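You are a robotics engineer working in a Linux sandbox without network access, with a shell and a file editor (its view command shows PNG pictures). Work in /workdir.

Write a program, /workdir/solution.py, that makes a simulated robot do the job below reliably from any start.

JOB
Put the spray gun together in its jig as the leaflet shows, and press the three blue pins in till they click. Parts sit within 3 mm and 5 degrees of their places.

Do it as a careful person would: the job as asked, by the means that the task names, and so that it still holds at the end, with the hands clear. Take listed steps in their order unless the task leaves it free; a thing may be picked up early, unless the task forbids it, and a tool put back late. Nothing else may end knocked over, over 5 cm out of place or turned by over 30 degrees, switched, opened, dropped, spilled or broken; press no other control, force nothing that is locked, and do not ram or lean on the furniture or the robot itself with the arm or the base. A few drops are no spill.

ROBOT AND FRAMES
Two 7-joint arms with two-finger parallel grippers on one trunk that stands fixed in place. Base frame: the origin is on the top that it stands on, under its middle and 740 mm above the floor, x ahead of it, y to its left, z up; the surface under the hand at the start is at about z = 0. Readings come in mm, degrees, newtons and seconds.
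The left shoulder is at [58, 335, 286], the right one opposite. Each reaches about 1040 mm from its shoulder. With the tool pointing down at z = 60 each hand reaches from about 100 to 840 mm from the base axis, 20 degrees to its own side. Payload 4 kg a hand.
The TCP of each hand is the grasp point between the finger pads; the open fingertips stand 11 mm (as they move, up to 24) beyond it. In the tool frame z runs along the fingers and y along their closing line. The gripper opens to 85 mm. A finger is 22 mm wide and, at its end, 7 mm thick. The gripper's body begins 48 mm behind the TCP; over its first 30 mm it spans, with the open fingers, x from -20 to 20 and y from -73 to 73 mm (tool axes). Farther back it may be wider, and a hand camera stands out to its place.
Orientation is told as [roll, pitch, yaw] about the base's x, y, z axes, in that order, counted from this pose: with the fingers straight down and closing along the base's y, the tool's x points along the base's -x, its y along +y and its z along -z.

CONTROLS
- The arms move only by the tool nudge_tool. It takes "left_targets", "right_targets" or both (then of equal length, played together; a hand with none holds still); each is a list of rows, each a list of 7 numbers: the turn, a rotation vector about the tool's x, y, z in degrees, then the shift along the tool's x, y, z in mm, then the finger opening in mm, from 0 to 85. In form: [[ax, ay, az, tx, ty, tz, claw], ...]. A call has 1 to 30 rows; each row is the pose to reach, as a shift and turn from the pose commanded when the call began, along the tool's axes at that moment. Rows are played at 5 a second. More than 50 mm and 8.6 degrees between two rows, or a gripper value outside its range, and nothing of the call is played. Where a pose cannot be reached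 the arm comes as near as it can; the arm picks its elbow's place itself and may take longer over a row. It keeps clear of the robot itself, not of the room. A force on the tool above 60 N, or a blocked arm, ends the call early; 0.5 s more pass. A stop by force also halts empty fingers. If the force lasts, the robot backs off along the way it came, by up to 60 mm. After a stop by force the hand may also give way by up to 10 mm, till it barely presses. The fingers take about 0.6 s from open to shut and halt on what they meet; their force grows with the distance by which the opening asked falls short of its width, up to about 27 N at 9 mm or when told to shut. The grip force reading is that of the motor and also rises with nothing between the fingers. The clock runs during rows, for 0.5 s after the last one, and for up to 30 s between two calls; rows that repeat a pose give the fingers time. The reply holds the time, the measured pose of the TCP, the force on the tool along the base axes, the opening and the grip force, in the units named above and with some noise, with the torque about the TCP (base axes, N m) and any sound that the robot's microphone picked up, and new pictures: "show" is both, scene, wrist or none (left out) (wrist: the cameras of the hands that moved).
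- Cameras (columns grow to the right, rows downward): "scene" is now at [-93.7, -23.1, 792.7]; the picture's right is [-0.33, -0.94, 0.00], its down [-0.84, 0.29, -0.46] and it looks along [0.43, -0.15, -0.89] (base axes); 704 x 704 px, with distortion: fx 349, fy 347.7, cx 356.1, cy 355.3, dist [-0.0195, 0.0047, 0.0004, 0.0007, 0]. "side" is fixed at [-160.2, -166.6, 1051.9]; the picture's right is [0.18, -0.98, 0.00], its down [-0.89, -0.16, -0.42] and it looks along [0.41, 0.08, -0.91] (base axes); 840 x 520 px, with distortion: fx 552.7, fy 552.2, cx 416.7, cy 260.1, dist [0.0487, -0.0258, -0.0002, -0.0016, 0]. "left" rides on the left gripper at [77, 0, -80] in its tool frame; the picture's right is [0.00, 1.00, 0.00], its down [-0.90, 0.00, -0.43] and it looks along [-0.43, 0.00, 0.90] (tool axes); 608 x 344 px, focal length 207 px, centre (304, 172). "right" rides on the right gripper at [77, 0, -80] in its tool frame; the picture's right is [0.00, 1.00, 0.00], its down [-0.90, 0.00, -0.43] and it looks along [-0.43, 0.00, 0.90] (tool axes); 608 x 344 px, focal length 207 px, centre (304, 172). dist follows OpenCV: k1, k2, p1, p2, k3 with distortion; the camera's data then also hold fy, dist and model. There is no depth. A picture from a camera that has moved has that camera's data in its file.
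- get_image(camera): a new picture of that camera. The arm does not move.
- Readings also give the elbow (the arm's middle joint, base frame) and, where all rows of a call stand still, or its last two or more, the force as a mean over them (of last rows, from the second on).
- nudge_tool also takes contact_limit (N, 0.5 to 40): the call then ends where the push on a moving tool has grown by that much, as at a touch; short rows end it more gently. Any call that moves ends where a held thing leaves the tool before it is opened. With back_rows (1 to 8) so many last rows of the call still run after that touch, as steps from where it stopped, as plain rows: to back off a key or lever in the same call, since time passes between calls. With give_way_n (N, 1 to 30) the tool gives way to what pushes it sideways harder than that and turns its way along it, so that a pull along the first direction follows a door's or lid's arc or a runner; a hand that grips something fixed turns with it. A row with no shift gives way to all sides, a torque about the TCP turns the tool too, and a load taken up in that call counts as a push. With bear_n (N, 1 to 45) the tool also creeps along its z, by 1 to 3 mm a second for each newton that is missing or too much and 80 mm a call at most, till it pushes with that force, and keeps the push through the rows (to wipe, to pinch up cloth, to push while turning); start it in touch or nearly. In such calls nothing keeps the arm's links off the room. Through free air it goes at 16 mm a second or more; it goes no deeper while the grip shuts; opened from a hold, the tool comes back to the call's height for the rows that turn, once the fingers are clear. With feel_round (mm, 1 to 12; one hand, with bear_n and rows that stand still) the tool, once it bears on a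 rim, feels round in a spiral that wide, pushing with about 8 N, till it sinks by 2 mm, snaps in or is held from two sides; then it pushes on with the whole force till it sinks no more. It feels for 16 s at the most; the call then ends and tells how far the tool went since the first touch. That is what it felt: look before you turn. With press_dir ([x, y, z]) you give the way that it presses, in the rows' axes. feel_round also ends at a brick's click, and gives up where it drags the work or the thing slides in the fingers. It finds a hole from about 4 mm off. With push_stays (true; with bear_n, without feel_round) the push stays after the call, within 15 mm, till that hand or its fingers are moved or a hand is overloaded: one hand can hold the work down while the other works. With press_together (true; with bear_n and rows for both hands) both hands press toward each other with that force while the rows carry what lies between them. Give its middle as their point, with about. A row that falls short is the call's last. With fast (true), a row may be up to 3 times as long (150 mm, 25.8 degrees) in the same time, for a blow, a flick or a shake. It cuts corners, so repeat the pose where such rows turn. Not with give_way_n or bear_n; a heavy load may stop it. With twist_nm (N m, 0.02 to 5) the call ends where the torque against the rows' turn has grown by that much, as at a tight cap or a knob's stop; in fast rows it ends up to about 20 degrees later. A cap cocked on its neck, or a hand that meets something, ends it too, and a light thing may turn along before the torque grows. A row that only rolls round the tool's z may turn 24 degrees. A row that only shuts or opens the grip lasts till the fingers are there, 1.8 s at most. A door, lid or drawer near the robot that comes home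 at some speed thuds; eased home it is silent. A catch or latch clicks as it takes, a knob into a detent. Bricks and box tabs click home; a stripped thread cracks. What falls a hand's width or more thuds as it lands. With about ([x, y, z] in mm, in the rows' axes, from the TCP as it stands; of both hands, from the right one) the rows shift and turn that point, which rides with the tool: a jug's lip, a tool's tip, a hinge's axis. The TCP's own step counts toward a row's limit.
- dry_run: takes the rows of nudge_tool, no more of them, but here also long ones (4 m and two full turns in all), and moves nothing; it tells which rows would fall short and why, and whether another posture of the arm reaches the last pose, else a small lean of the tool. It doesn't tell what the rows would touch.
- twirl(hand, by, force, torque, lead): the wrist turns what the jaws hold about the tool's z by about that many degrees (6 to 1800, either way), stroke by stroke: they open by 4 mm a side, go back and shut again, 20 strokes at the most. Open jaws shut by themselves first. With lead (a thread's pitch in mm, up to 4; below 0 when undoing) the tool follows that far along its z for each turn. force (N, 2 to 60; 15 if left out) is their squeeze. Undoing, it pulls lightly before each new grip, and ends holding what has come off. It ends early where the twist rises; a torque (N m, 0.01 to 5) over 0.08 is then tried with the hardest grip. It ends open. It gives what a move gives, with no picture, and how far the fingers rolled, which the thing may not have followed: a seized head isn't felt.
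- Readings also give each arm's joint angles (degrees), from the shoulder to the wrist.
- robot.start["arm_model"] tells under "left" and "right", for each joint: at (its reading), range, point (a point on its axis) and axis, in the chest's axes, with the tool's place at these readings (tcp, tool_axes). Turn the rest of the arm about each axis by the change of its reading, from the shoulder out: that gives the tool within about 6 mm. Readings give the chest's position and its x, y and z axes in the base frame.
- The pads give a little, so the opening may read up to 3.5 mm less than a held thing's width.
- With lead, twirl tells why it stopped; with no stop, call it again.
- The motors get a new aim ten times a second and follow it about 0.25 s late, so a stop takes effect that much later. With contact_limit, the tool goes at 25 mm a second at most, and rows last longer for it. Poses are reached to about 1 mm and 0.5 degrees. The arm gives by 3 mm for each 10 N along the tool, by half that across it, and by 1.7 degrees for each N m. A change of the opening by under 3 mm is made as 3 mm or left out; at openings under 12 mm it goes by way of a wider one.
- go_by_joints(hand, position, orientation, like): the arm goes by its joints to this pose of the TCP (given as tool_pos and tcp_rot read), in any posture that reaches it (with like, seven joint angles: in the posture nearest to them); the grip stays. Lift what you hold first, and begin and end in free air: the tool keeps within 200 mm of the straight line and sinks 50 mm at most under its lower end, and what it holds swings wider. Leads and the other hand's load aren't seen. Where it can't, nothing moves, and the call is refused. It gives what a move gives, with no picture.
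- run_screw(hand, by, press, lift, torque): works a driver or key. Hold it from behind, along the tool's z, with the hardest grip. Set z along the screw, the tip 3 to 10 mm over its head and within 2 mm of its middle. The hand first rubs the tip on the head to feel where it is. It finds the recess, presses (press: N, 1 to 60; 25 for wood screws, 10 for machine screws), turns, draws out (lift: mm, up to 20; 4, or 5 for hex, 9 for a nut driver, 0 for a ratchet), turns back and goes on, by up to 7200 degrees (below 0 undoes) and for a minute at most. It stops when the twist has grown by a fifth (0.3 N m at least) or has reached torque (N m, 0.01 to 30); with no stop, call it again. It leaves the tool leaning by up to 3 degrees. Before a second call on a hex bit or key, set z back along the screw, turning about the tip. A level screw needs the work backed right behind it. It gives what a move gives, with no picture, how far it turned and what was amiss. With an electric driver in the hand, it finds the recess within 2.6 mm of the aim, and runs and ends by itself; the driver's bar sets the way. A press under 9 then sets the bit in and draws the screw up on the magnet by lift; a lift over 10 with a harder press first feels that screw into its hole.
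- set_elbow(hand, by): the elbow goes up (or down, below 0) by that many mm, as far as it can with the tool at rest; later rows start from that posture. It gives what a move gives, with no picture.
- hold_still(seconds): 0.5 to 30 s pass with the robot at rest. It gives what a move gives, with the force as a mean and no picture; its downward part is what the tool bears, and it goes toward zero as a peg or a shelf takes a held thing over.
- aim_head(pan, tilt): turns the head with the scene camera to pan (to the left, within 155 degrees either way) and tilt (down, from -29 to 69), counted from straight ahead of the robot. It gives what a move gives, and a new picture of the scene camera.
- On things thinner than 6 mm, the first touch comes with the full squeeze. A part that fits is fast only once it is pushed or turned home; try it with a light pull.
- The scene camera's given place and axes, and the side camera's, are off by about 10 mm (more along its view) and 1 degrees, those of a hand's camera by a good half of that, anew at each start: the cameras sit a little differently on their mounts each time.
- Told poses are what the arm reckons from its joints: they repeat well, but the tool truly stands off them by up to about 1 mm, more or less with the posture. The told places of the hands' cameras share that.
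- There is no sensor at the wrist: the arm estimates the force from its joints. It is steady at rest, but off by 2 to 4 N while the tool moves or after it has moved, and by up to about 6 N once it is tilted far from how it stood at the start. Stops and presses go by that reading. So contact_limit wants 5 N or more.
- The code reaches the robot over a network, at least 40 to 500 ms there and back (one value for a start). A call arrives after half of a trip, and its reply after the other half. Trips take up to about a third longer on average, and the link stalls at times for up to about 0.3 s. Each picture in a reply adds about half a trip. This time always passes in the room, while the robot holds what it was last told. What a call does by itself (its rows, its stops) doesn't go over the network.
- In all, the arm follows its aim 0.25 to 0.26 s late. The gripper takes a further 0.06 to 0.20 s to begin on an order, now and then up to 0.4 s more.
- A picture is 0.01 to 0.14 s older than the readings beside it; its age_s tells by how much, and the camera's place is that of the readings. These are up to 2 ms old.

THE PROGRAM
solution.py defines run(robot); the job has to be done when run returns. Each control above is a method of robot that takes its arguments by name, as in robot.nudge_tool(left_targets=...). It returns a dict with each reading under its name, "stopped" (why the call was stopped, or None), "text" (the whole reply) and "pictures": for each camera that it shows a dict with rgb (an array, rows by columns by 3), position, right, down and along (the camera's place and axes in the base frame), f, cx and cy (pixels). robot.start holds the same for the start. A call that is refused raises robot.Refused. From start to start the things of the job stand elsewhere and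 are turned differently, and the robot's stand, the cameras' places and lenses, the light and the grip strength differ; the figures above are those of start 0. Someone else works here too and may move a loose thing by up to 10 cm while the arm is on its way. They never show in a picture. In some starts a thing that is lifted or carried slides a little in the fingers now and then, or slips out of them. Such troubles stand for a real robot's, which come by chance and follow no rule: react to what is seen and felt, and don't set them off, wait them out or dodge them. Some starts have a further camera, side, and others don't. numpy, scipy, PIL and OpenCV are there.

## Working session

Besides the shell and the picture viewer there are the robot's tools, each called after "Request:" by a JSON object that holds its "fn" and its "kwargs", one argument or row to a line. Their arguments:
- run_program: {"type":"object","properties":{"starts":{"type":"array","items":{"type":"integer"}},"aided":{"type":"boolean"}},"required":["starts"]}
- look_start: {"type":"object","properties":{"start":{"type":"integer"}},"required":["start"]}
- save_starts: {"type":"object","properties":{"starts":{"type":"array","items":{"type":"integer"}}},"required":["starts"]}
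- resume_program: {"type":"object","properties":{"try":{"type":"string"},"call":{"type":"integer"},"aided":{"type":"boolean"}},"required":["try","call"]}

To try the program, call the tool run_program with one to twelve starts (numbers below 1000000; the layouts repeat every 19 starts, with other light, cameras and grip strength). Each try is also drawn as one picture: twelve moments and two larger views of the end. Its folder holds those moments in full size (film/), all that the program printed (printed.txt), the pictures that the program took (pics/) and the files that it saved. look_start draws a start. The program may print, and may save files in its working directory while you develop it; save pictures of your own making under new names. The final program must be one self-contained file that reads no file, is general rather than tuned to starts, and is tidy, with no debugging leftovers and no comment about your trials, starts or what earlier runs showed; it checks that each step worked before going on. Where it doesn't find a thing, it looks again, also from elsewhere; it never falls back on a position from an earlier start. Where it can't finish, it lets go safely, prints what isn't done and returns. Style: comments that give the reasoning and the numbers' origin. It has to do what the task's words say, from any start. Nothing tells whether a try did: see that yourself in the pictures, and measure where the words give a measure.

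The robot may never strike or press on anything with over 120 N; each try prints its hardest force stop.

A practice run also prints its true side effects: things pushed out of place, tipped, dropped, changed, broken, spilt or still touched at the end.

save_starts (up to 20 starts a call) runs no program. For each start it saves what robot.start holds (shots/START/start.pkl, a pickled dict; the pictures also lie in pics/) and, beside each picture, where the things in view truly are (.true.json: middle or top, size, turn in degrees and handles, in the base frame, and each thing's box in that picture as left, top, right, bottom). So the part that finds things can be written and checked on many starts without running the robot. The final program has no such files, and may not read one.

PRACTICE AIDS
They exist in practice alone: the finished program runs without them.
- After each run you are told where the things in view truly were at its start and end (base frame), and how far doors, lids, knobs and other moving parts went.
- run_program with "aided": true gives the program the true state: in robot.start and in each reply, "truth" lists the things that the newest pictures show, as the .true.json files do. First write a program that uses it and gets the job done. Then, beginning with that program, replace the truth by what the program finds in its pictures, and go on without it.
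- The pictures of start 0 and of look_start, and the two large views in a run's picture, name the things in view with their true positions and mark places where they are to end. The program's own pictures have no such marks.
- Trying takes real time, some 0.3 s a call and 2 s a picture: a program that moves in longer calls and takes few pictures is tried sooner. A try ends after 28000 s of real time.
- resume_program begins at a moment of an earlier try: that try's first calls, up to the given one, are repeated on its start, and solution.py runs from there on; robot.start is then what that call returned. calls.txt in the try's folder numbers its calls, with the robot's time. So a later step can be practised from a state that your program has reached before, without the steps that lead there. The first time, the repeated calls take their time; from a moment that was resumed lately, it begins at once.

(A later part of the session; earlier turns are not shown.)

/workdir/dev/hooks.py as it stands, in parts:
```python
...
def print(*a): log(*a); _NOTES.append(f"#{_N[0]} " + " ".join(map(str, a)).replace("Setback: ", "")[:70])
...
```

Request:
{"fn": "run_program", "kwargs": {
  "starts": [148,149,150,151,152,153,154,155,156,157]
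}}

```text
start 148: the program ran to its end; ended at 611 s after 213 calls; force stops 0; side effects: none; picture: runs/049_start148/film.png
truly, at the start (base frame, mm): safety catch middle [182.0, 148.0, 10.0], turned -64.0 degrees; trigger middle [262.0, -39.0, 10.0], turned -87.0 degrees; gun valve middle [328.0, 14.0, 10.0], turned -89.0 degrees; gun cover middle [166.0, -515.0, 7.0], turned -20.0 degrees; trigger spring middle [376.0, 70.0, 25.0], turned -86.0 degrees; push pin middle [167.0, 4.0, 6.0], turned 149.0 degrees; push pin middle [113.0, -105.0, 6.0], turned -86.0 degrees; push pin middle [473.0, 145.0, 6.0], turned 177.0 degrees; pump manifold middle [390.0, 280.0, 28.0], turned -90.0 degrees; leaflet middle [569.0, -229.0, 133.0], turned -88.0 degrees; parts block middle [354.0, 69.0, 11.0], turned -86.0 degrees; plunger seal middle [290.0, 227.0, 5.0], turned -90.0 degrees; plunger seal middle [290.0, 291.0, 5.0], turned -90.0 degrees; plunger seal middle [290.0, 355.0, 5.0], turned -90.0 degrees; gun shell middle [314.0, -249.0, 20.0], turned -90.0 degrees; leaflet middle [579.0, 520.0, 133.0], turned -90.0 degrees
truly, at the end (base frame, mm): safety catch middle [247.0, -276.0, 19.0], turned -90.0 degrees; trigger middle [304.0, -249.0, 20.0], turned -90.0 degrees; gun valve middle [298.0, -227.0, 20.0], turned -90.0 degrees; gun cover middle [314.0, -249.0, 27.0], turned -90.0 degrees; trigger spring middle [369.0, -228.0, 20.0], turned 90.0 degrees; push pin middle [378.0, -311.0, 25.0], turned -88.0 degrees; push pin middle [372.0, -175.0, 25.0], turned 121.0 degrees; push pin middle [248.0, -328.0, 26.0], turned -67.0 degrees; ceramic plunger middle [290.0, 801.0, 20.0], turned -90.0 degrees; brass ring middle [220.0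, 355.0, 5.0], turned -90.0 degrees
Setback: stopped (right hand): the held thing left the tool.
Setback: stopped (right hand): the held thing left the tool.
The spray gun is put together.

start 149: the program ran to its end; ended at 496 s after 184 calls; force stops 0; side effects: none; picture: runs/049_start149/film.png
truly, at the start (base frame, mm): safety catch middle [198.0, -173.0, 10.0], turned -65.0 degrees; trigger middle [324.0, -59.0, 10.0], turned -85.0 degrees; gun valve middle [363.0, -5.0, 10.0], turned -86.0 degrees; gun cover middle [353.0, -492.0, 7.0], turned -92.0 degrees; trigger spring middle [352.0, 73.0, 25.0], turned -87.0 degrees; push pin middle [370.0, 183.0, 6.0], turned 35.0 degrees; push pin middle [494.0, -136.0, 6.0], turned -160.0 degrees; push pin middle [160.0, -90.0, 6.0], turned -17.0 degrees; gun shell middle [364.0, -249.0, 20.0], turned -90.0 degrees; leaflet middle [626.0, -234.0, 133.0], turned -89.0 degrees; pump manifold middle [440.0, 280.0, 28.0], turned -90.0 degrees; parts block middle [330.0, 72.0, 11.0], turned -87.0 degrees; plunger seal middle [340.0, 227.0, 5.0], turned -90.0 degrees; plunger seal middle [340.0, 291.0, 5.0], turned -90.0 degrees; brass ring middle [270.0, 227.0, 5.0], turned -90.0 degrees
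truly, at the end (base frame, mm): safety catch middle [298.0, -276.0, 19.0], turned -91.0 degrees; trigger middle [354.0, -248.0, 20.0], turned -90.0 degrees; gun valve middle [350.0, -227.0, 20.0], turned -90.0 degrees; gun cover middle [365.0, -248.0, 27.0], turned -90.0 degrees; trigger spring middle [419.0, -228.0, 20.0], turned -90.0 degrees; push pin middle [428.0, -311.0, 25.0], turned -108.0 degrees; push pin middle [423.0, -175.0, 25.0], turned -77.0 degrees; push pin middle [298.0, -326.0, 26.0], turned 36.0 degrees
The spray gun is put together.

start 150: the program ran to its end; ended at 762 s after 264 calls; force stops 0; side effects: none; picture: runs/049_start150/film.png
truly, at the start (base frame, mm): safety catch middle [171.0, 49.0, 10.0], turned -69.0 degrees; trigger middle [203.0, -133.0, 10.0], turned -153.0 degrees; gun valve middle [377.0, 45.0, 10.0], turned -90.0 degrees; gun cover middle [279.0, -533.0, 7.0], turned 17.0 degrees; trigger spring middle [364.0, 52.0, 25.0], turned -87.0 degrees; push pin middle [538.0, 43.0, 6.0], turned 50.0 degrees; push pin middle [496.0, 229.0, 6.0], turned 101.0 degrees; push pin middle [444.0, 191.0, 6.0], turned -145.0 degrees; leaflet middle [600.0, -215.0, 133.0], turned -88.0 degrees; pump manifold middle [440.0, 330.0, 28.0], turned -90.0 degrees; gun shell middle [364.0, -199.0, 20.0], turned -90.0 degrees; plunger seal middle [340.0, 277.0, 5.0], turned -90.0 degrees; plunger seal middle [340.0, 341.0, 5.0], turned -90.0 degrees; parts block middle [342.0, 50.0, 11.0], turned -87.0 degrees; brass ring middle [270.0, 277.0, 5.0], turned -90.0 degrees; plunger seal middle [340.0, 405.0, 5.0], turned -90.0 degrees
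truly, at the end (base frame, mm): safety catch middle [298.0, -228.0, 19.0], turned -94.0 degrees; trigger middle [354.0, -198.0, 20.0], turned -91.0 degrees; gun valve middle [349.0, -177.0, 20.0], turned -90.0 degrees; gun cover middle [364.0, -199.0, 27.0], turned -90.0 degrees; trigger spring middle [420.0, -178.0, 20.0], turned -90.0 degrees; push pin middle [423.0, -125.0, 26.0], turned 123.0 degrees; push pin middle [298.0, -277.0, 25.0], turned 56.0 degrees; push pin middle [428.0, -261.0, 25.0], turned 165.0 degrees; ceramic plunger middle [340.0, 851.0, 20.0], turned -90.0 degrees; brass ring middle [270.0, 405.0, 5.0], turned -90.0 degrees; plunger seal middle [340.0, 405.0, 5.0], turned -90.0 degrees
Setback: the trigger doesn't go down to its place.
Setback: the trigger isn't where it was.
The spray gun is put together.

start 151: the program ran to its end; ended at 1009 s after 307 calls; force stops 0; side effects: none; picture: runs/049_start151/film.png
truly, at the start (base frame, mm): safety catch middle [244.0, 172.0, 10.0], turned 172.0 degrees; trigger middle [131.0, -26.0, 10.0], turned -98.0 degrees; gun valve middle [277.0, -5.0, 10.0], turned -90.0 degrees; gun cover middle [393.0, -581.0, 7.0], turned -145.0 degrees; trigger spring middle [297.0, 72.0, 25.0], turned -87.0 degrees; push pin middle [106.0, 30.0, 6.0], turned -37.0 degrees; push pin middle [120.0, -245.0, 6.0], turned -86.0 degrees; push pin middle [31.0, -190.0, 6.0], turned 125.0 degrees; leaflet middle [507.0, -200.0, 133.0], turned -88.0 degrees; parts block middle [275.0, 71.0, 11.0], turned -87.0 degrees; gun shell middle [264.0, -249.0, 20.0], turned -90.0 degrees; pump manifold middle [340.0, 280.0, 28.0], turned -90.0 degrees; plunger seal middle [240.0, 227.0,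 5.0], turned -90.0 degrees; plunger seal middle [240.0, 291.0, 5.0], turned -90.0 degrees; brass ring middle [170.0, 227.0, 5.0], turned -90.0 degrees; plunger seal middle [240.0, 355.0, 5.0], turned -90.0 degrees
truly, at the end (base frame, mm): safety catch middle [198.0, -276.0, 19.0], turned -88.0 degrees; trigger middle [254.0, -248.0, 20.0], turned -90.0 degrees; gun valve middle [249.0, -227.0, 20.0], turned -90.0 degrees; gun cover middle [264.0, -249.0, 27.0], turned -89.0 degrees; trigger spring middle [319.0, -228.0, 20.0], turned -90.0 degrees; push pin middle [199.0, -328.0, 25.0], turned 122.0 degrees; push pin middle [322.0, -175.0, 25.0], turned 125.0 degrees; push pin middle [328.0, -311.0, 25.0], turned -173.0 degrees; ceramic plunger middle [240.0, 801.0, 20.0], turned -90.0 degrees; brass ring middle [170.0, 355.0, 5.0], turned -90.0 degrees; plunger seal middle [240.0, 355.0, 5.0], turned -90.0 degrees; leaflet middle [529.0, 520.0, 133.0], turned -90.0 degrees
Setback: the trigger slipped out of the fingers.
Setback: the valve slipped out of the fingers.
Setback: the valve doesn't seem to sit right.
Setback: the pin 2 doesn't seem to sit right.
Setback: the pin 2 isn't where it was.
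Setback: the pin 2 isn't where it was.
Setback: the fingers didn't close on the pin 2.
Setback: the pin 2 isn't where it was.
The spray gun is put together.

start 152: the program ran to its end; ended at 880 s after 266 calls; force stops 0; side effects: none; picture: runs/049_start152/film.png
truly, at the start (base frame, mm): safety catch middle [162.0, -141.0, 10.0], turned 101.0 degrees; trigger middle [322.0, 221.0, 10.0], turned 88.0 degrees; gun valve middle [471.0, 55.0, 10.0], turned -91.0 degrees; gun cover middle [264.0, -448.0, 7.0], turned 7.0 degrees; trigger spring middle [507.0, 131.0, 25.0], turned -95.0 degrees; push pin middle [326.0, 29.0, 6.0], turned -3.0 degrees; push pin middle [101.0, 185.0, 6.0], turned 50.0 degrees; push pin middle [112.0, 46.0, 6.0], turned -118.0 degrees; leaflet middle [609.0, -291.0, 133.0], turned -85.0 degrees; gun shell middle [364.0, -199.0, 20.0], turned -90.0 degrees; parts block middle [485.0, 133.0, 11.0], turned -95.0 degrees; pump manifold middle [440.0, 330.0, 28.0], turned -90.0 degrees; plunger seal middle [340.0, 277.0, 5.0], turned -90.0 degrees; brass ring middle [270.0, 277.0, 5.0], turned -90.0 degrees; plunger seal middle [340.0, 341.0, 5.0], turned -90.0 degrees; brass ring middle [270.0, 341.0, 5.0], turned -90.0 degrees
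truly, at the end (base frame, mm): safety catch middle [298.0, -226.0, 19.0], turned -89.0 degrees; trigger middle [354.0, -198.0, 20.0], turned -91.0 degrees; gun valve middle [349.0, -177.0, 20.0], turned -90.0 degrees; gun cover middle [365.0, -198.0, 27.0], turned -90.0 degrees; trigger spring middle [419.0, -178.0, 20.0], turned -90.0 degrees; push pin middle [423.0, -125.0, 25.0], turned 161.0 degrees; push pin middle [299.0, -277.0, 26.0], turned -17.0 degrees; push pin middle [429.0, -261.0, 25.0], turned -87.0 degrees; ceramic plunger middle [340.0, 735.0, 20.0], turned -90.0 degrees; ceramic plunger middle [340.0, 793.0, 20.0], turned -90.0 degrees; brass ring middle [270.0, 405.0, 5.0], turned -90.0 degrees; plunger seal middle [340.0, 405.0, 5.0], turned -90.0 degrees
Setback: the trigger slipped out of the fingers.
Setback: the trigger isn't where it was.
The spray gun is put together.

start 153: the program ran to its end; ended at 564 s after 198 calls; force stops 0; side effects: none; picture: runs/049_start153/film.png
truly, at the start (base frame, mm): safety catch middle [218.0, 65.0, 10.0], turned -68.0 degrees; trigger middle [349.0, 30.0, 10.0], turned -89.0 degrees; gun valve middle [377.0, 45.0, 10.0], turned -90.0 degrees; gun cover middle [243.0, -554.0, 7.0], turned 96.0 degrees; trigger spring middle [407.0, 121.0, 25.0], turned -92.0 degrees; push pin middle [430.0, 193.0, 6.0], turned -41.0 degrees; push pin middle [233.0, -106.0, 6.0], turned 68.0 degrees; push pin middle [173.0, 174.0, 6.0], turned -48.0 degrees; parts block middle [385.0, 122.0, 11.0], turned -92.0 degrees; leaflet middle [603.0, -239.0, 133.0], turned -87.0 degrees; pump manifold middle [440.0, 330.0, 28.0], turned -90.0 degrees; plunger seal middle [340.0, 277.0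, 5.0], turned -90.0 degrees; gun shell middle [364.0, -199.0, 20.0], turned -90.0 degrees; brass ring middle [270.0, 277.0, 5.0], turned -90.0 degrees; plunger seal middle [340.0, 341.0, 5.0], turned -90.0 degrees; brass ring middle [270.0, 341.0, 5.0], turned -90.0 degrees
truly, at the end (base frame, mm): safety catch middle [298.0, -225.0, 19.0], turned -91.0 degrees; trigger middle [354.0, -198.0, 20.0], turned -90.0 degrees; gun valve middle [349.0, -177.0, 20.0], turned -90.0 degrees; gun cover middle [364.0, -198.0, 27.0], turned -90.0 degrees; trigger spring middle [420.0, -178.0, 20.0], turned -90.0 degrees; push pin middle [298.0, -276.0, 26.0], turned -106.0 degrees; push pin middle [423.0, -125.0, 25.0], turned 152.0 degrees; push pin middle [428.0, -261.0, 25.0], turned -59.0 degrees; ceramic plunger middle [340.0, 735.0, 20.0], turned -90.0 degrees; ceramic plunger middle [340.0, 851.0, 20.0], turned -90.0 degrees; brass ring middle [270.0, 405.0, 5.0], turned -90.0 degrees; plunger seal middle [340.0, 405.0, 5.0], turned -90.0 degrees
The spray gun is put together.

start 154: the program ran to its end; ended at 636 s after 244 calls; force stops 0; side effects: none; picture: runs/049_start154/film.png
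truly, at the start (base frame, mm): safety catch middle [184.0, 5.0, 10.0], turned -108.0 degrees; trigger middle [502.0, -62.0, 10.0], turned 2.0 degrees; gun valve middle [377.0, 95.0, 10.0], turned -90.0 degrees; gun cover middle [315.0, -458.0, 7.0], turned 113.0 degrees; trigger spring middle [373.0, 127.0, 25.0], turned -109.0 degrees; push pin middle [93.0, 79.0, 6.0], turned 55.0 degrees; push pin middle [191.0, 238.0, 6.0], turned 106.0 degrees; push pin middle [168.0, -136.0, 6.0], turned 172.0 degrees; pump manifold middle [440.0, 380.0, 28.0], turned -90.0 degrees; leaflet middle [629.0, -150.0, 133.0], turned -90.0 degrees; plunger seal middle [340.0, 327.0, 5.0], turned -90.0 degrees; plunger seal middle [340.0, 391.0, 5.0], turned -90.0 degrees; gun shell middle [364.0, -149.0, 20.0], turned -90.0 degrees; plunger seal middle [340.0, 455.0, 5.0], turned -90.0 degrees; leaflet middle [629.0, 620.0, 133.0], turned -90.0 degrees; brass ring middle [270.0, 327.0, 5.0], turned -90.0 degrees
truly, at the end (base frame, mm): safety catch middle [298.0, -175.0, 19.0], turned -91.0 degrees; trigger middle [354.0, -148.0, 20.0], turned -91.0 degrees; gun valve middle [349.0, -126.0, 20.0], turned -90.0 degrees; gun cover middle [365.0, -148.0, 27.0], turned -90.0 degrees; trigger spring middle [420.0, -128.0, 20.0], turned 90.0 degrees; push pin middle [298.0, -226.0, 25.0], turned -59.0 degrees; push pin middle [424.0, -75.0, 25.0], turned 169.0 degrees; push pin middle [428.0, -211.0, 25.0], turned 138.0 degrees; ceramic plunger middle [340.0, 785.0, 20.0], turned -90.0 degrees; brass ring middle [270.0, 455.0, 5.0], turned -90.0 degrees; ceramic plunger middle [340.0, 843.0, 20.0], turned -90.0 degrees; plunger seal middle [340.0, 455.0, 5.0], turned -90.0 degrees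; brass ring middle [270.0, 391.0, 5.0], turned -90.0 degrees; ceramic plunger middle [340.0, 901.0, 20.0], turned -90.0 degrees; plunger seal middle [340.0, 391.0, 5.0], turned -90.0 degrees
Setback: stopped (right hand): the held thing left the tool.
Setback: the cover slipped out of the fingers.
The spray gun is put together.

start 155: the program ran to its end; ended at 778 s after 255 calls; force stops 0; side effects: none; picture: runs/049_start155/film.png
truly, at the start (base frame, mm): safety catch middle [226.0, -46.0, 10.0], turned -39.0 degrees; trigger middle [193.0, -191.0, 10.0], turned 160.0 degrees; gun valve middle [374.0, 79.0, 10.0], turned -92.0 degrees; gun cover middle [205.0, -502.0, 7.0], turned 14.0 degrees; trigger spring middle [359.0, 107.0, 25.0], turned -108.0 degrees; push pin middle [380.0, -59.0, 6.0], turned -135.0 degrees; push pin middle [325.0, 216.0, 6.0], turned 153.0 degrees; push pin middle [166.0, 78.0, 6.0], turned 174.0 degrees; leaflet middle [610.0, -220.0, 133.0], turned -94.0 degrees; pump manifold middle [440.0, 330.0, 28.0], turned -90.0 degrees; gun shell middle [364.0, -199.0, 20.0], turned -90.0 degrees; plunger seal middle [340.0, 277.0, 5.0], turned -90.0 degrees; parts block middle [338.0, 114.0, 11.0], turned -108.0 degrees; plunger seal middle [340.0, 341.0, 5.0], turned -90.0 degrees; brass ring middle [270.0, 277.0, 5.0], turned -90.0 degrees; brass ring middle [270.0, 341.0, 5.0], turned -90.0 degrees
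truly, at the end (base frame, mm): safety catch middle [298.0, -225.0, 19.0], turned -91.0 degrees; trigger middle [354.0, -198.0, 20.0], turned -91.0 degrees; gun valve middle [350.0, -176.0, 20.0], turned -91.0 degrees; gun cover middle [364.0, -198.0, 27.0], turned -90.0 degrees; trigger spring middle [420.0, -179.0, 20.0], turned -91.0 degrees; push pin middle [424.0, -125.0, 26.0], turned 111.0 degrees; push pin middle [297.0, -276.0, 26.0], turned 138.0 degrees; push pin middle [427.0, -261.0, 25.0], turned 107.0 degrees; ceramic plunger middle [340.0, 735.0, 20.0], turned -90.0 degrees; ceramic plunger middle [340.0, 793.0, 20.0], turned -90.0 degrees; ceramic plunger middle [340.0, 851.0, 20.0], turned -90.0 degrees; brass ring middle [270.0, 405.0, 5.0], turned -90.0 degrees; plunger seal middle [340.0, 405.0, 5.0], turned -90.0 degrees
Setback: stopped (left hand): the held thing left the tool.
Setback: stopped (left hand): the held thing left the tool.
The spray gun is put together.

start 156: the program ran to its end; ended at 569 s after 205 calls; force stops 0; side effects: none; picture: runs/049_start156/film.png
truly, at the start (base frame, mm): safety catch middle [122.0, 219.0, 10.0], turned 76.0 degrees; trigger middle [340.0, 42.0, 10.0], turned -77.0 degrees; gun valve middle [377.0, 95.0, 10.0], turned -90.0 degrees; gun cover middle [295.0, -458.0, 7.0], turned 172.0 degrees; trigger spring middle [414.0, 173.0, 25.0], turned -87.0 degrees; push pin middle [163.0, -131.0, 6.0], turned 63.0 degrees; push pin middle [101.0, 118.0, 6.0], turned 128.0 degrees; push pin middle [377.0, 274.0, 6.0], turned -67.0 degrees; pump manifold middle [440.0, 380.0, 28.0], turned -90.0 degrees; plunger seal middle [340.0, 327.0, 5.0], turned -90.0 degrees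; parts block middle [392.0, 172.0, 11.0], turned -87.0 degrees; plunger seal middle [340.0, 391.0, 5.0], turned -90.0 degrees; brass ring middle [270.0, 327.0, 5.0], turned -90.0 degrees; plunger seal middle [340.0, 455.0, 5.0], turned -90.0 degrees; brass ring middle [270.0, 391.0, 5.0], turned -90.0 degrees; gun shell middle [364.0, -149.0, 20.0], turned -90.0 degrees
truly, at the end (base frame, mm): safety catch middle [298.0, -176.0, 19.0], turned -90.0 degrees; trigger middle [354.0, -148.0, 20.0], turned -90.0 degrees; gun valve middle [349.0, -127.0, 20.0], turned -90.0 degrees; gun cover middle [364.0, -149.0, 27.0], turned -90.0 degrees; trigger spring middle [420.0, -129.0, 20.0], turned -90.0 degrees; push pin middle [423.0, -75.0, 25.0], turned 137.0 degrees; push pin middle [428.0, -211.0, 25.0], turned 71.0 degrees; push pin middle [298.0, -227.0, 25.0], turned -20.0 degrees; ceramic plunger middle [340.0, 785.0, 20.0], turned -90.0 degrees; brass ring middle [270.0, 455.0, 5.0], turned -90.0 degrees; plunger seal middle [340.0, 455.0, 5.0], turned -90.0 degrees; brass ring middle [270.0, 391.0, 5.0], turned -90.0 degrees; ceramic plunger middle [340.0, 901.0, 20.0], turned -90.0 degrees
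The spray gun is put together.

start 157: the program ran to its end; ended at 648 s after 222 calls; force stops 0; side effects: none; picture: runs/049_start157/film.png
truly, at the start (base frame, mm): safety catch middle [355.0, 234.0, 10.0], turned -20.0 degrees; trigger middle [109.0, -8.0, 10.0], turned -30.0 degrees; gun valve middle [327.0, 95.0, 10.0], turned -90.0 degrees; gun cover middle [285.0, -426.0, 7.0], turned -117.0 degrees; trigger spring middle [335.0, 111.0, 25.0], turned -64.0 degrees; push pin middle [230.0, 250.0, 6.0], turned 161.0 degrees; push pin middle [182.0, -34.0, 6.0], turned 121.0 degrees; push pin middle [463.0, 244.0, 6.0], turned -93.0 degrees; pump manifold middle [390.0, 380.0, 28.0], turned -90.0 degrees; leaflet middle [551.0, -78.0, 133.0], turned -92.0 degrees; plunger seal middle [290.0, 327.0, 5.0], turned -90.0 degrees; plunger seal middle [290.0, 391.0, 5.0], turned -90.0 degrees; parts block middle [315.0, 102.0, 11.0], turned -64.0 degrees; gun shell middle [314.0, -149.0, 20.0], turned -90.0 degrees; plunger seal middle [290.0, 455.0, 5.0], turned -90.0 degrees; brass ring middle [220.0, 327.0, 5.0], turned -90.0 degrees
truly, at the end (base frame, mm): safety catch middle [248.0, -176.0, 19.0], turned -90.0 degrees; trigger middle [305.0, -149.0, 20.0], turned -90.0 degrees; gun valve middle [299.0, -127.0, 20.0], turned -90.0 degrees; gun cover middle [314.0, -149.0, 27.0], turned -90.0 degrees; trigger spring middle [370.0, -128.0, 20.0], turned -90.0 degrees; push pin middle [378.0, -211.0, 25.0], turned 127.0 degrees; push pin middle [373.0, -75.0, 25.0], turned 97.0 degrees; push pin middle [248.0, -227.0, 25.0], turned 122.0 degrees; brass ring middle [220.0, 455.0, 5.0], turned -90.0 degrees; plunger seal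 middle [290.0, 455.0, 5.0], turned -90.0 degrees; brass ring middle [220.0, 391.0, 5.0], turned -90.0 degrees; plunger seal middle [290.0, 391.0, 5.0], turned -90.0 degrees
The spray gun is put together.
```

```bash
cd /workdir; cat > tmp/meas.py <<'EOF'
import numpy as np
D={148:((314,-249),[(247,-276,19,-90),(304,-249,20,-90),(298,-227,20,-90),(314,-249,27,-90),(369,-228,20,90)]),
149:((364,-249),[(298,-276,19,-91),(354,-248,20,-90),(350,-227,20,-90),(365,-248,27,-90),(419,-228,20,-90)]),
150:((364,-199),[(298,-228,19,-94),(354,-198,20,-91),(349,-177,20,-90),(364,-199,27,-90),(420,-178,20,-90)]),
151:((264,-249),[(198,-276,19,-88),(254,-248,20,-90),(249,-227,20,-90),(264,-249,27,-89),(319,-228,20,-90)]),
152:((364,-199),[(298,-226,19,-89),(354,-198,20,-91),(349,-177,20,-90),(365,-198,27,-90),(419,-178,20,-90)]),
153:((364,-199),[(298,-225,19,-91),(354,-198,20,-90),(349,-177,20,-90),(364,-198,27,-90),(420,-178,20,-90)]),
154:((364,-149),[(298,-175,19,-91),(354,-148,20,-91),(349,-126,20,-90),(365,-148,27,-90),(420,-128,20,90)]),
155:((364,-199),[(298,-225,19,-91),(354,-198,20,-91),(350,-176,20,-91),(364,-198,27,-90),(420,-179,20,-91)]),
156:((364,-149),[(298,-176,19,-90),(354,-148,20,-90),(349,-127,20,-90),(364,-149,27,-90),(420,-129,20,-90)]),
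157:((314,-149),[(248,-176,19,-90),(305,-149,20,-90),(299,-127,20,-90),(314,-149,27,-90),(370,-128,20,-90)])}
R=[(-66,-27,19),(-10,0,20),(-15,21.5,20),(0,0,27),(55,20,20)]
for s,(sh,ps) in D.items():
    print(s,[(round(float(np.linalg.norm(np.array(p[:3])-np.array(r)-np.array([*sh,0]))),1),(p[3]+90+90)%180-90 if i==4 else p[3]+90) for i,(p,r) in enumerate(zip(ps,R))])
EOF
python3 tmp/meas.py; for s in 148 149 150 151 152 153 154 155 156 157; do echo $s $(grep -ci "click" runs/049_start$s/calls.txt); done; ls runs/049_start150; tail -5 runs/049_start150/calls.txt | cut -c1-200
```

```text
148 [(1.0, 0), (0.0, 0), (1.1, 0), (0.0, 0), (1.0, 0)]
149 [(0.0, -1), (1.0, 0), (1.1, 0), (1.4, 0), (1.0, 0)]
150 [(2.0, -4), (1.0, -1), (0.5, 0), (0.0, 0), (1.4, 0)]
151 [(0.0, 2), (1.0, 0), (0.5, 0), (0.0, 1), (1.0, 0)]
152 [(0.0, 1), (1.0, -1), (0.5, 0), (1.4, 0), (1.0, 0)]
153 [(1.0, -1), (1.0, 0), (0.5, 0), (1.0, 0), (1.4, 0)]
154 [(1.0, -1), (1.0, -1), (1.5, 0), (1.4, 0), (1.4, 0)]
155 [(1.0, -1), (1.0, -1), (1.8, -1), (1.0, 0), (1.0, -1)]
156 [(0.0, 0), (1.0, 0), (0.5, 0), (0.0, 0), (1.0, 0)]
157 [(0.0, 0), (1.0, 0), (0.5, 0), (0.0, 0), (1.4, 0)]
148 0
149 0
150 0
151 0
152 0
153 0
154 0
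155 0
156 0
157 0
calls.txt
film
film.png
pics
printed.txt
solution.py
260 752.9 s nudge_tool
261 755.2 s go_by_joints
262 756.4 s go_by_joints
263 759.6 s go_by_joints
264 762.1 s go_by_joints
```

View /workdir/runs/049_start150/film.png

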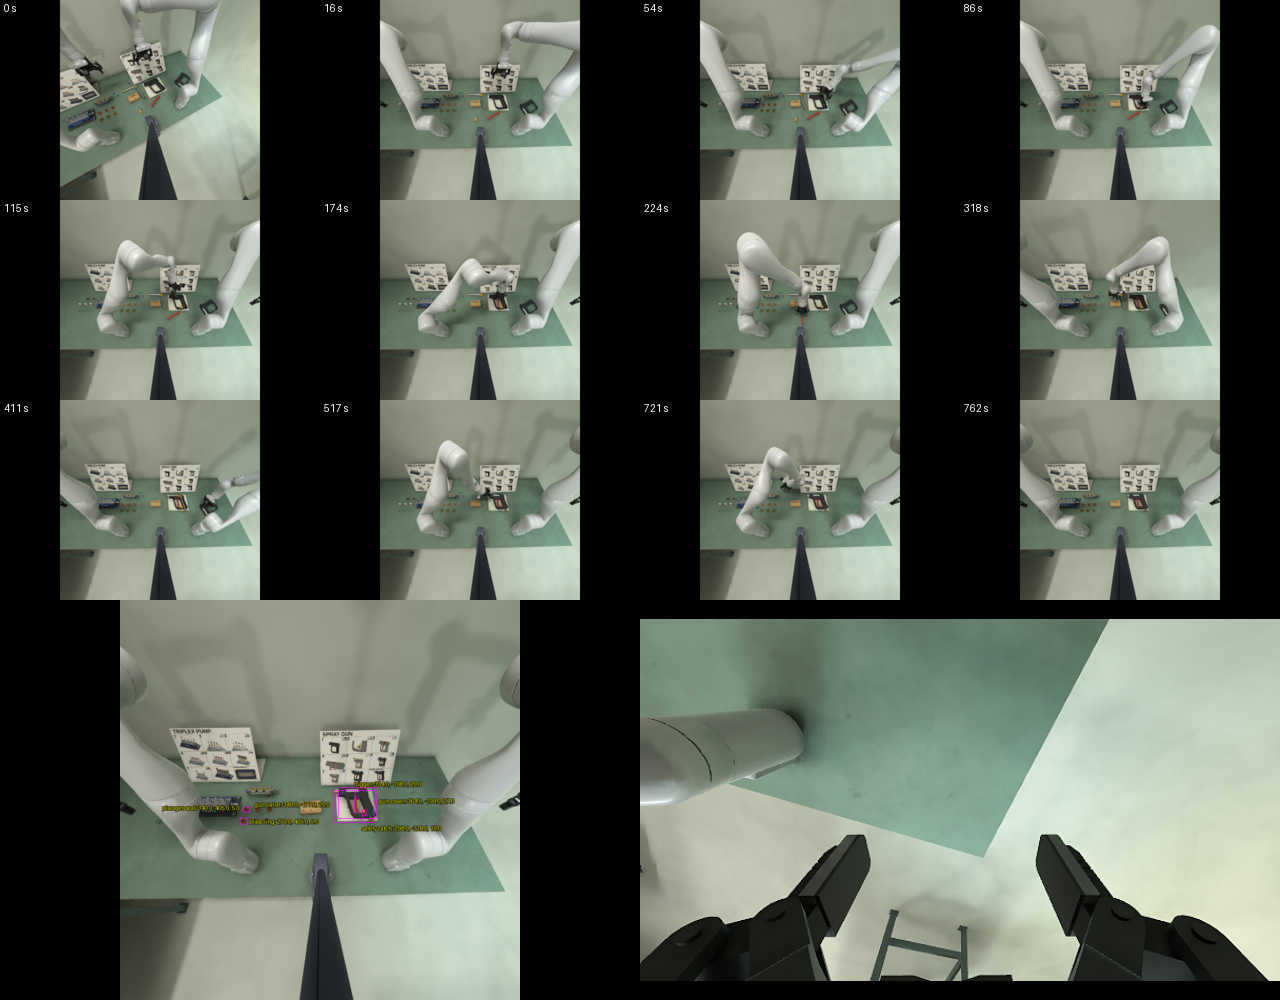

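View /workdir/runs/049_start151/film.png

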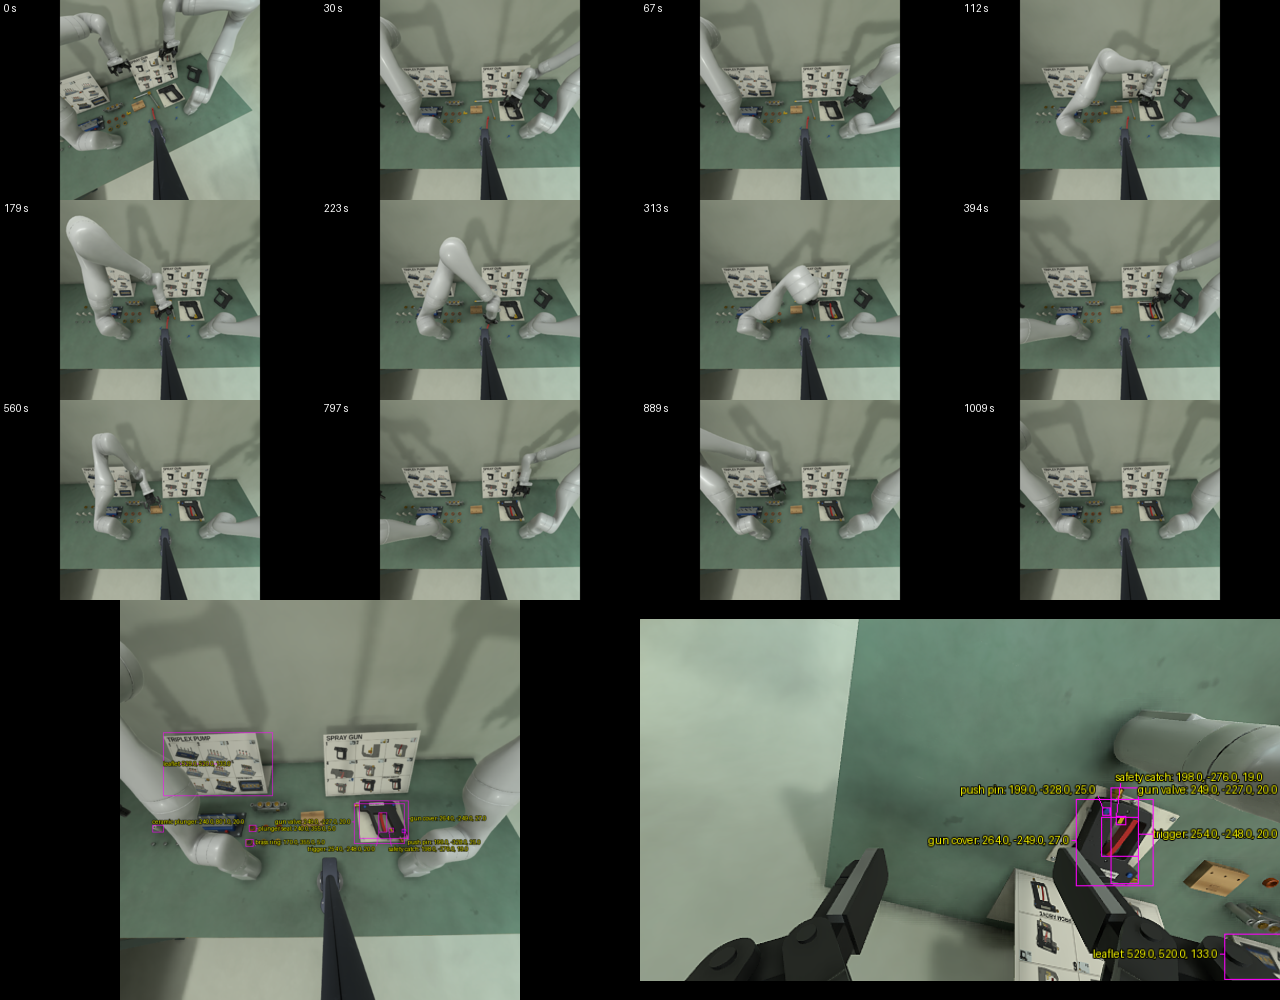

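```bash
cd /workdir; cmp solution.py runs/049_start157/solution.py && cmp solution.py tmp/final_c.py && echo same; grep -n -i "trial\|earlier run\|start [0-9]\|debug\|TODO\|pickle\|open(\|imwrite\|truth" solution.py; grep -n "print(" solution.py; sed -n 1,40p solution.py; python3 - <<'EOF'
import glob,os
from PIL import Image, ImageDraw
W=Image.new('RGB',(608*3,344*4))
for i,s in enumerate(range(148,158)):
    fs=sorted(f for f in glob.glob(f'runs/049_start{s}/pics/*') if f.endswith(('.png','.jpg')) and ('left' in f or 'right' in f))
    im=Image.open(fs[-1]).convert('RGB'); ImageDraw.Draw(im).text((5,5),f'{s} {os.path.basename(fs[-1])}',fill=(255,255,0))
    W.paste(im,(608*(i%3),344*(i//3)))
W.save('tmp/last10.png')
EOF
```

```text
same
2458:                print(f"Setback: {why}.")
2471:        print("Not done: " + ", ".join(part.name for part in left) + ".")
2473:        print("The spray gun is put together.")
"""Put the spray gun together in its jig.

The leaflet's order is: safety catch, trigger, spring, valve, cover, and three pins that are
pressed till they click.

The head's camera finds the jig and maps the bench.  The parts have under 1 mm of play and the
cameras' told places are off by several, so each hand's camera is first measured against the
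jig.  Each part is then found by its colour and shape, fitted to a close picture, gripped, seen
again in the fingers along with the jig, and lowered with a limit on the force.  The depth that
it reaches and one more picture tell whether it sits.  A part that has been moved or has fallen
is looked for anew; one that lies badly is regripped by way of a free spot on the bench.

Numbers: the robot's are from its description and its cameras' pictures, the kit's are measured
from pictures of the parts.  Costs have no unit and only rank the choices: 1 is a small
inconvenience, 10 a reason to look for another way.
"""

import collections
import contextlib
import dataclasses
import functools
import itertools

import cv2
import numpy as np
from scipy import ndimage, optimize
from scipy.spatial.distance import cdist
from scipy.spatial.transform import Rotation

# ----------------------------------------------------------------------------
# Frames.  A pose is a 4 x 4 matrix; lengths are mm and angles degrees.
# ----------------------------------------------------------------------------

UP = np.array([0.0, 0.0, 1.0])
DOWN = np.diag([-1.0, 1.0, -1.0, 1.0])  # the tool at roll, pitch, yaw = 0


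def frame(shift=(0, 0, 0), turn=(0, 0, 0)):
    """The pose with this shift and this rotation vector."""
    pose = np.eye(4)
```

View /workdir/tmp/last10.png

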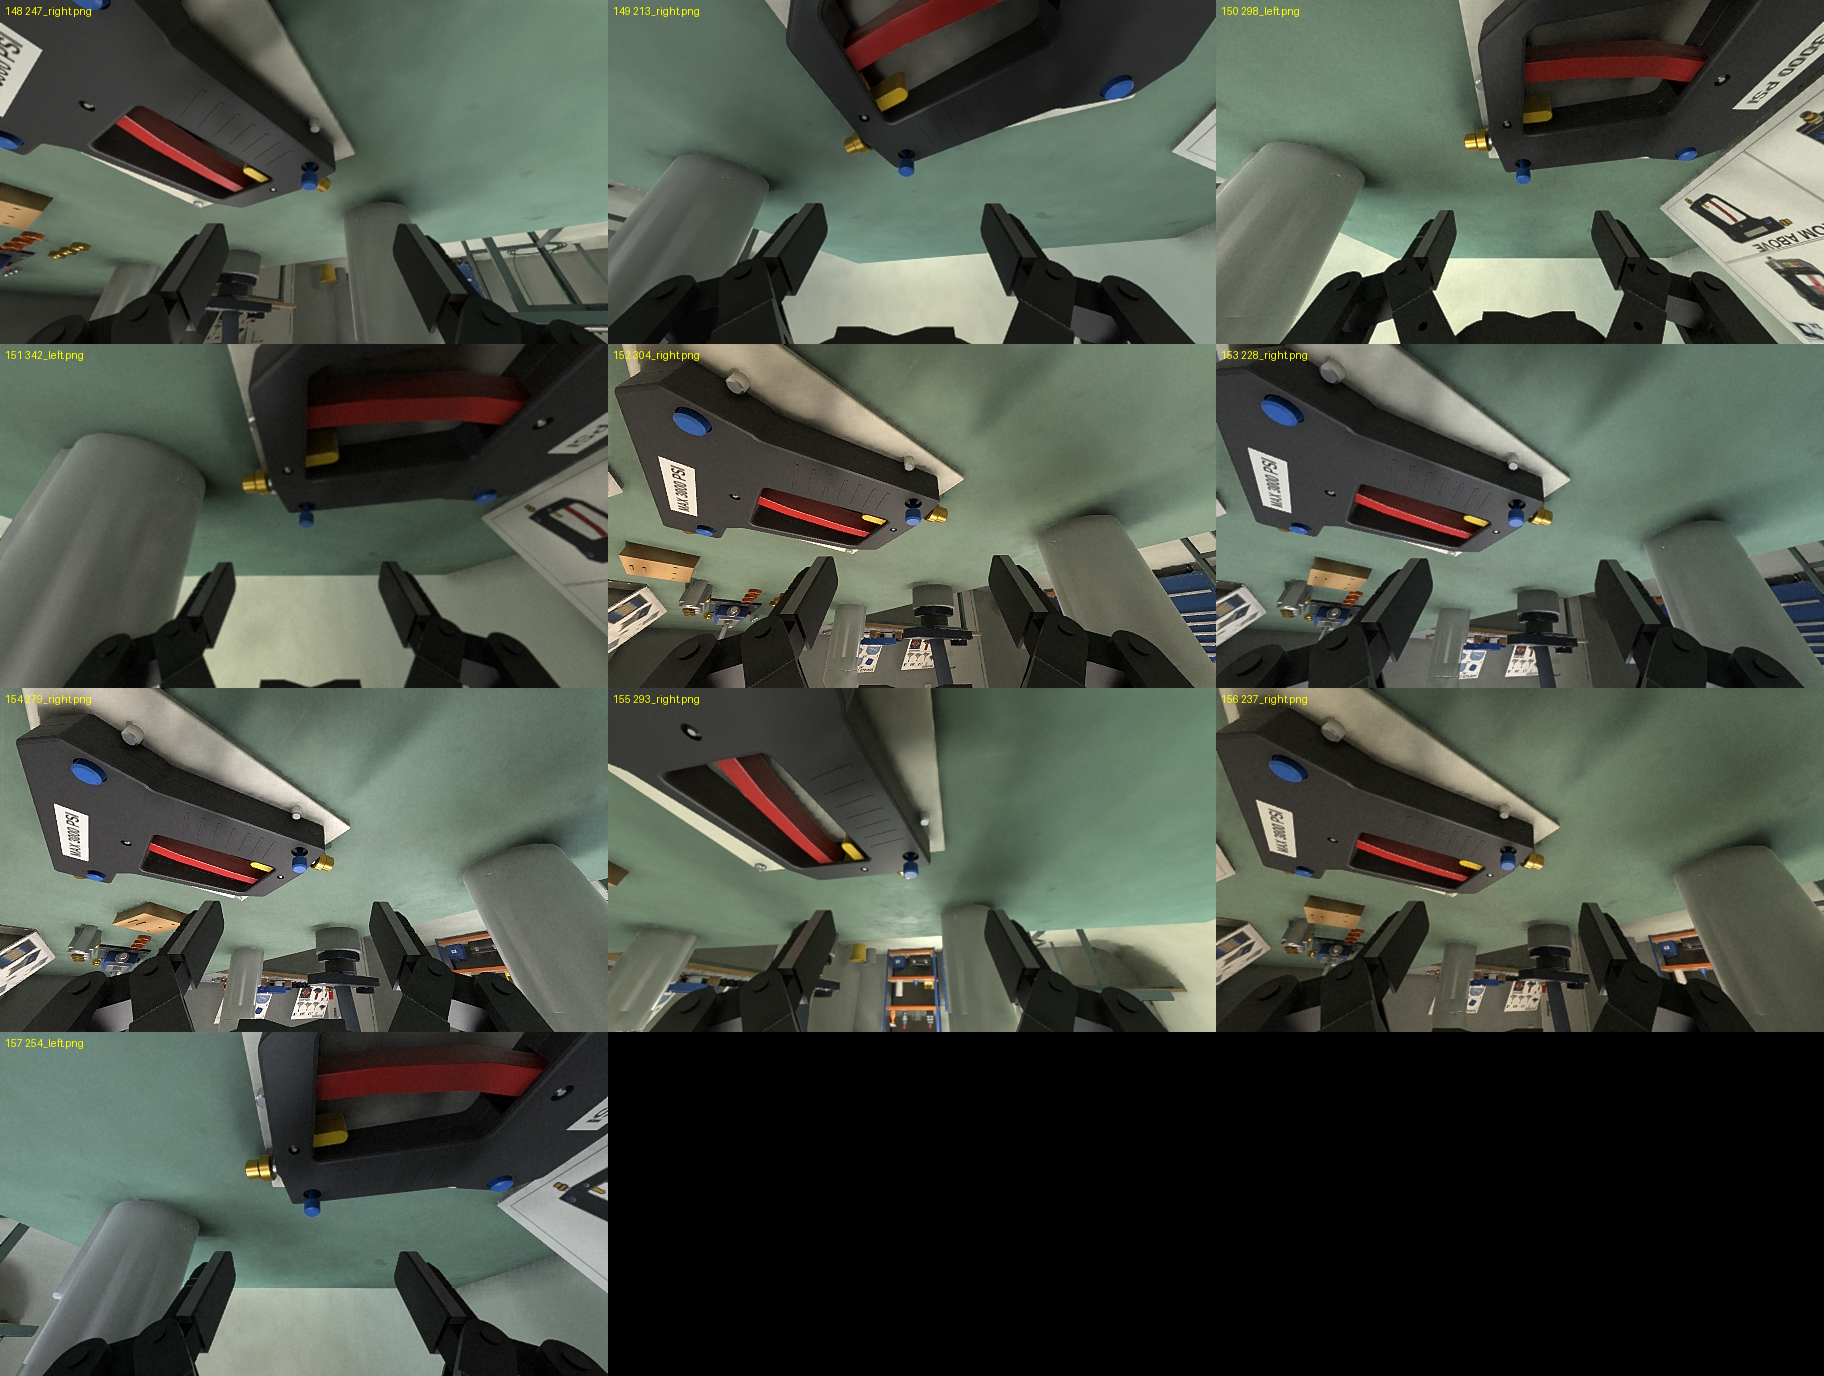

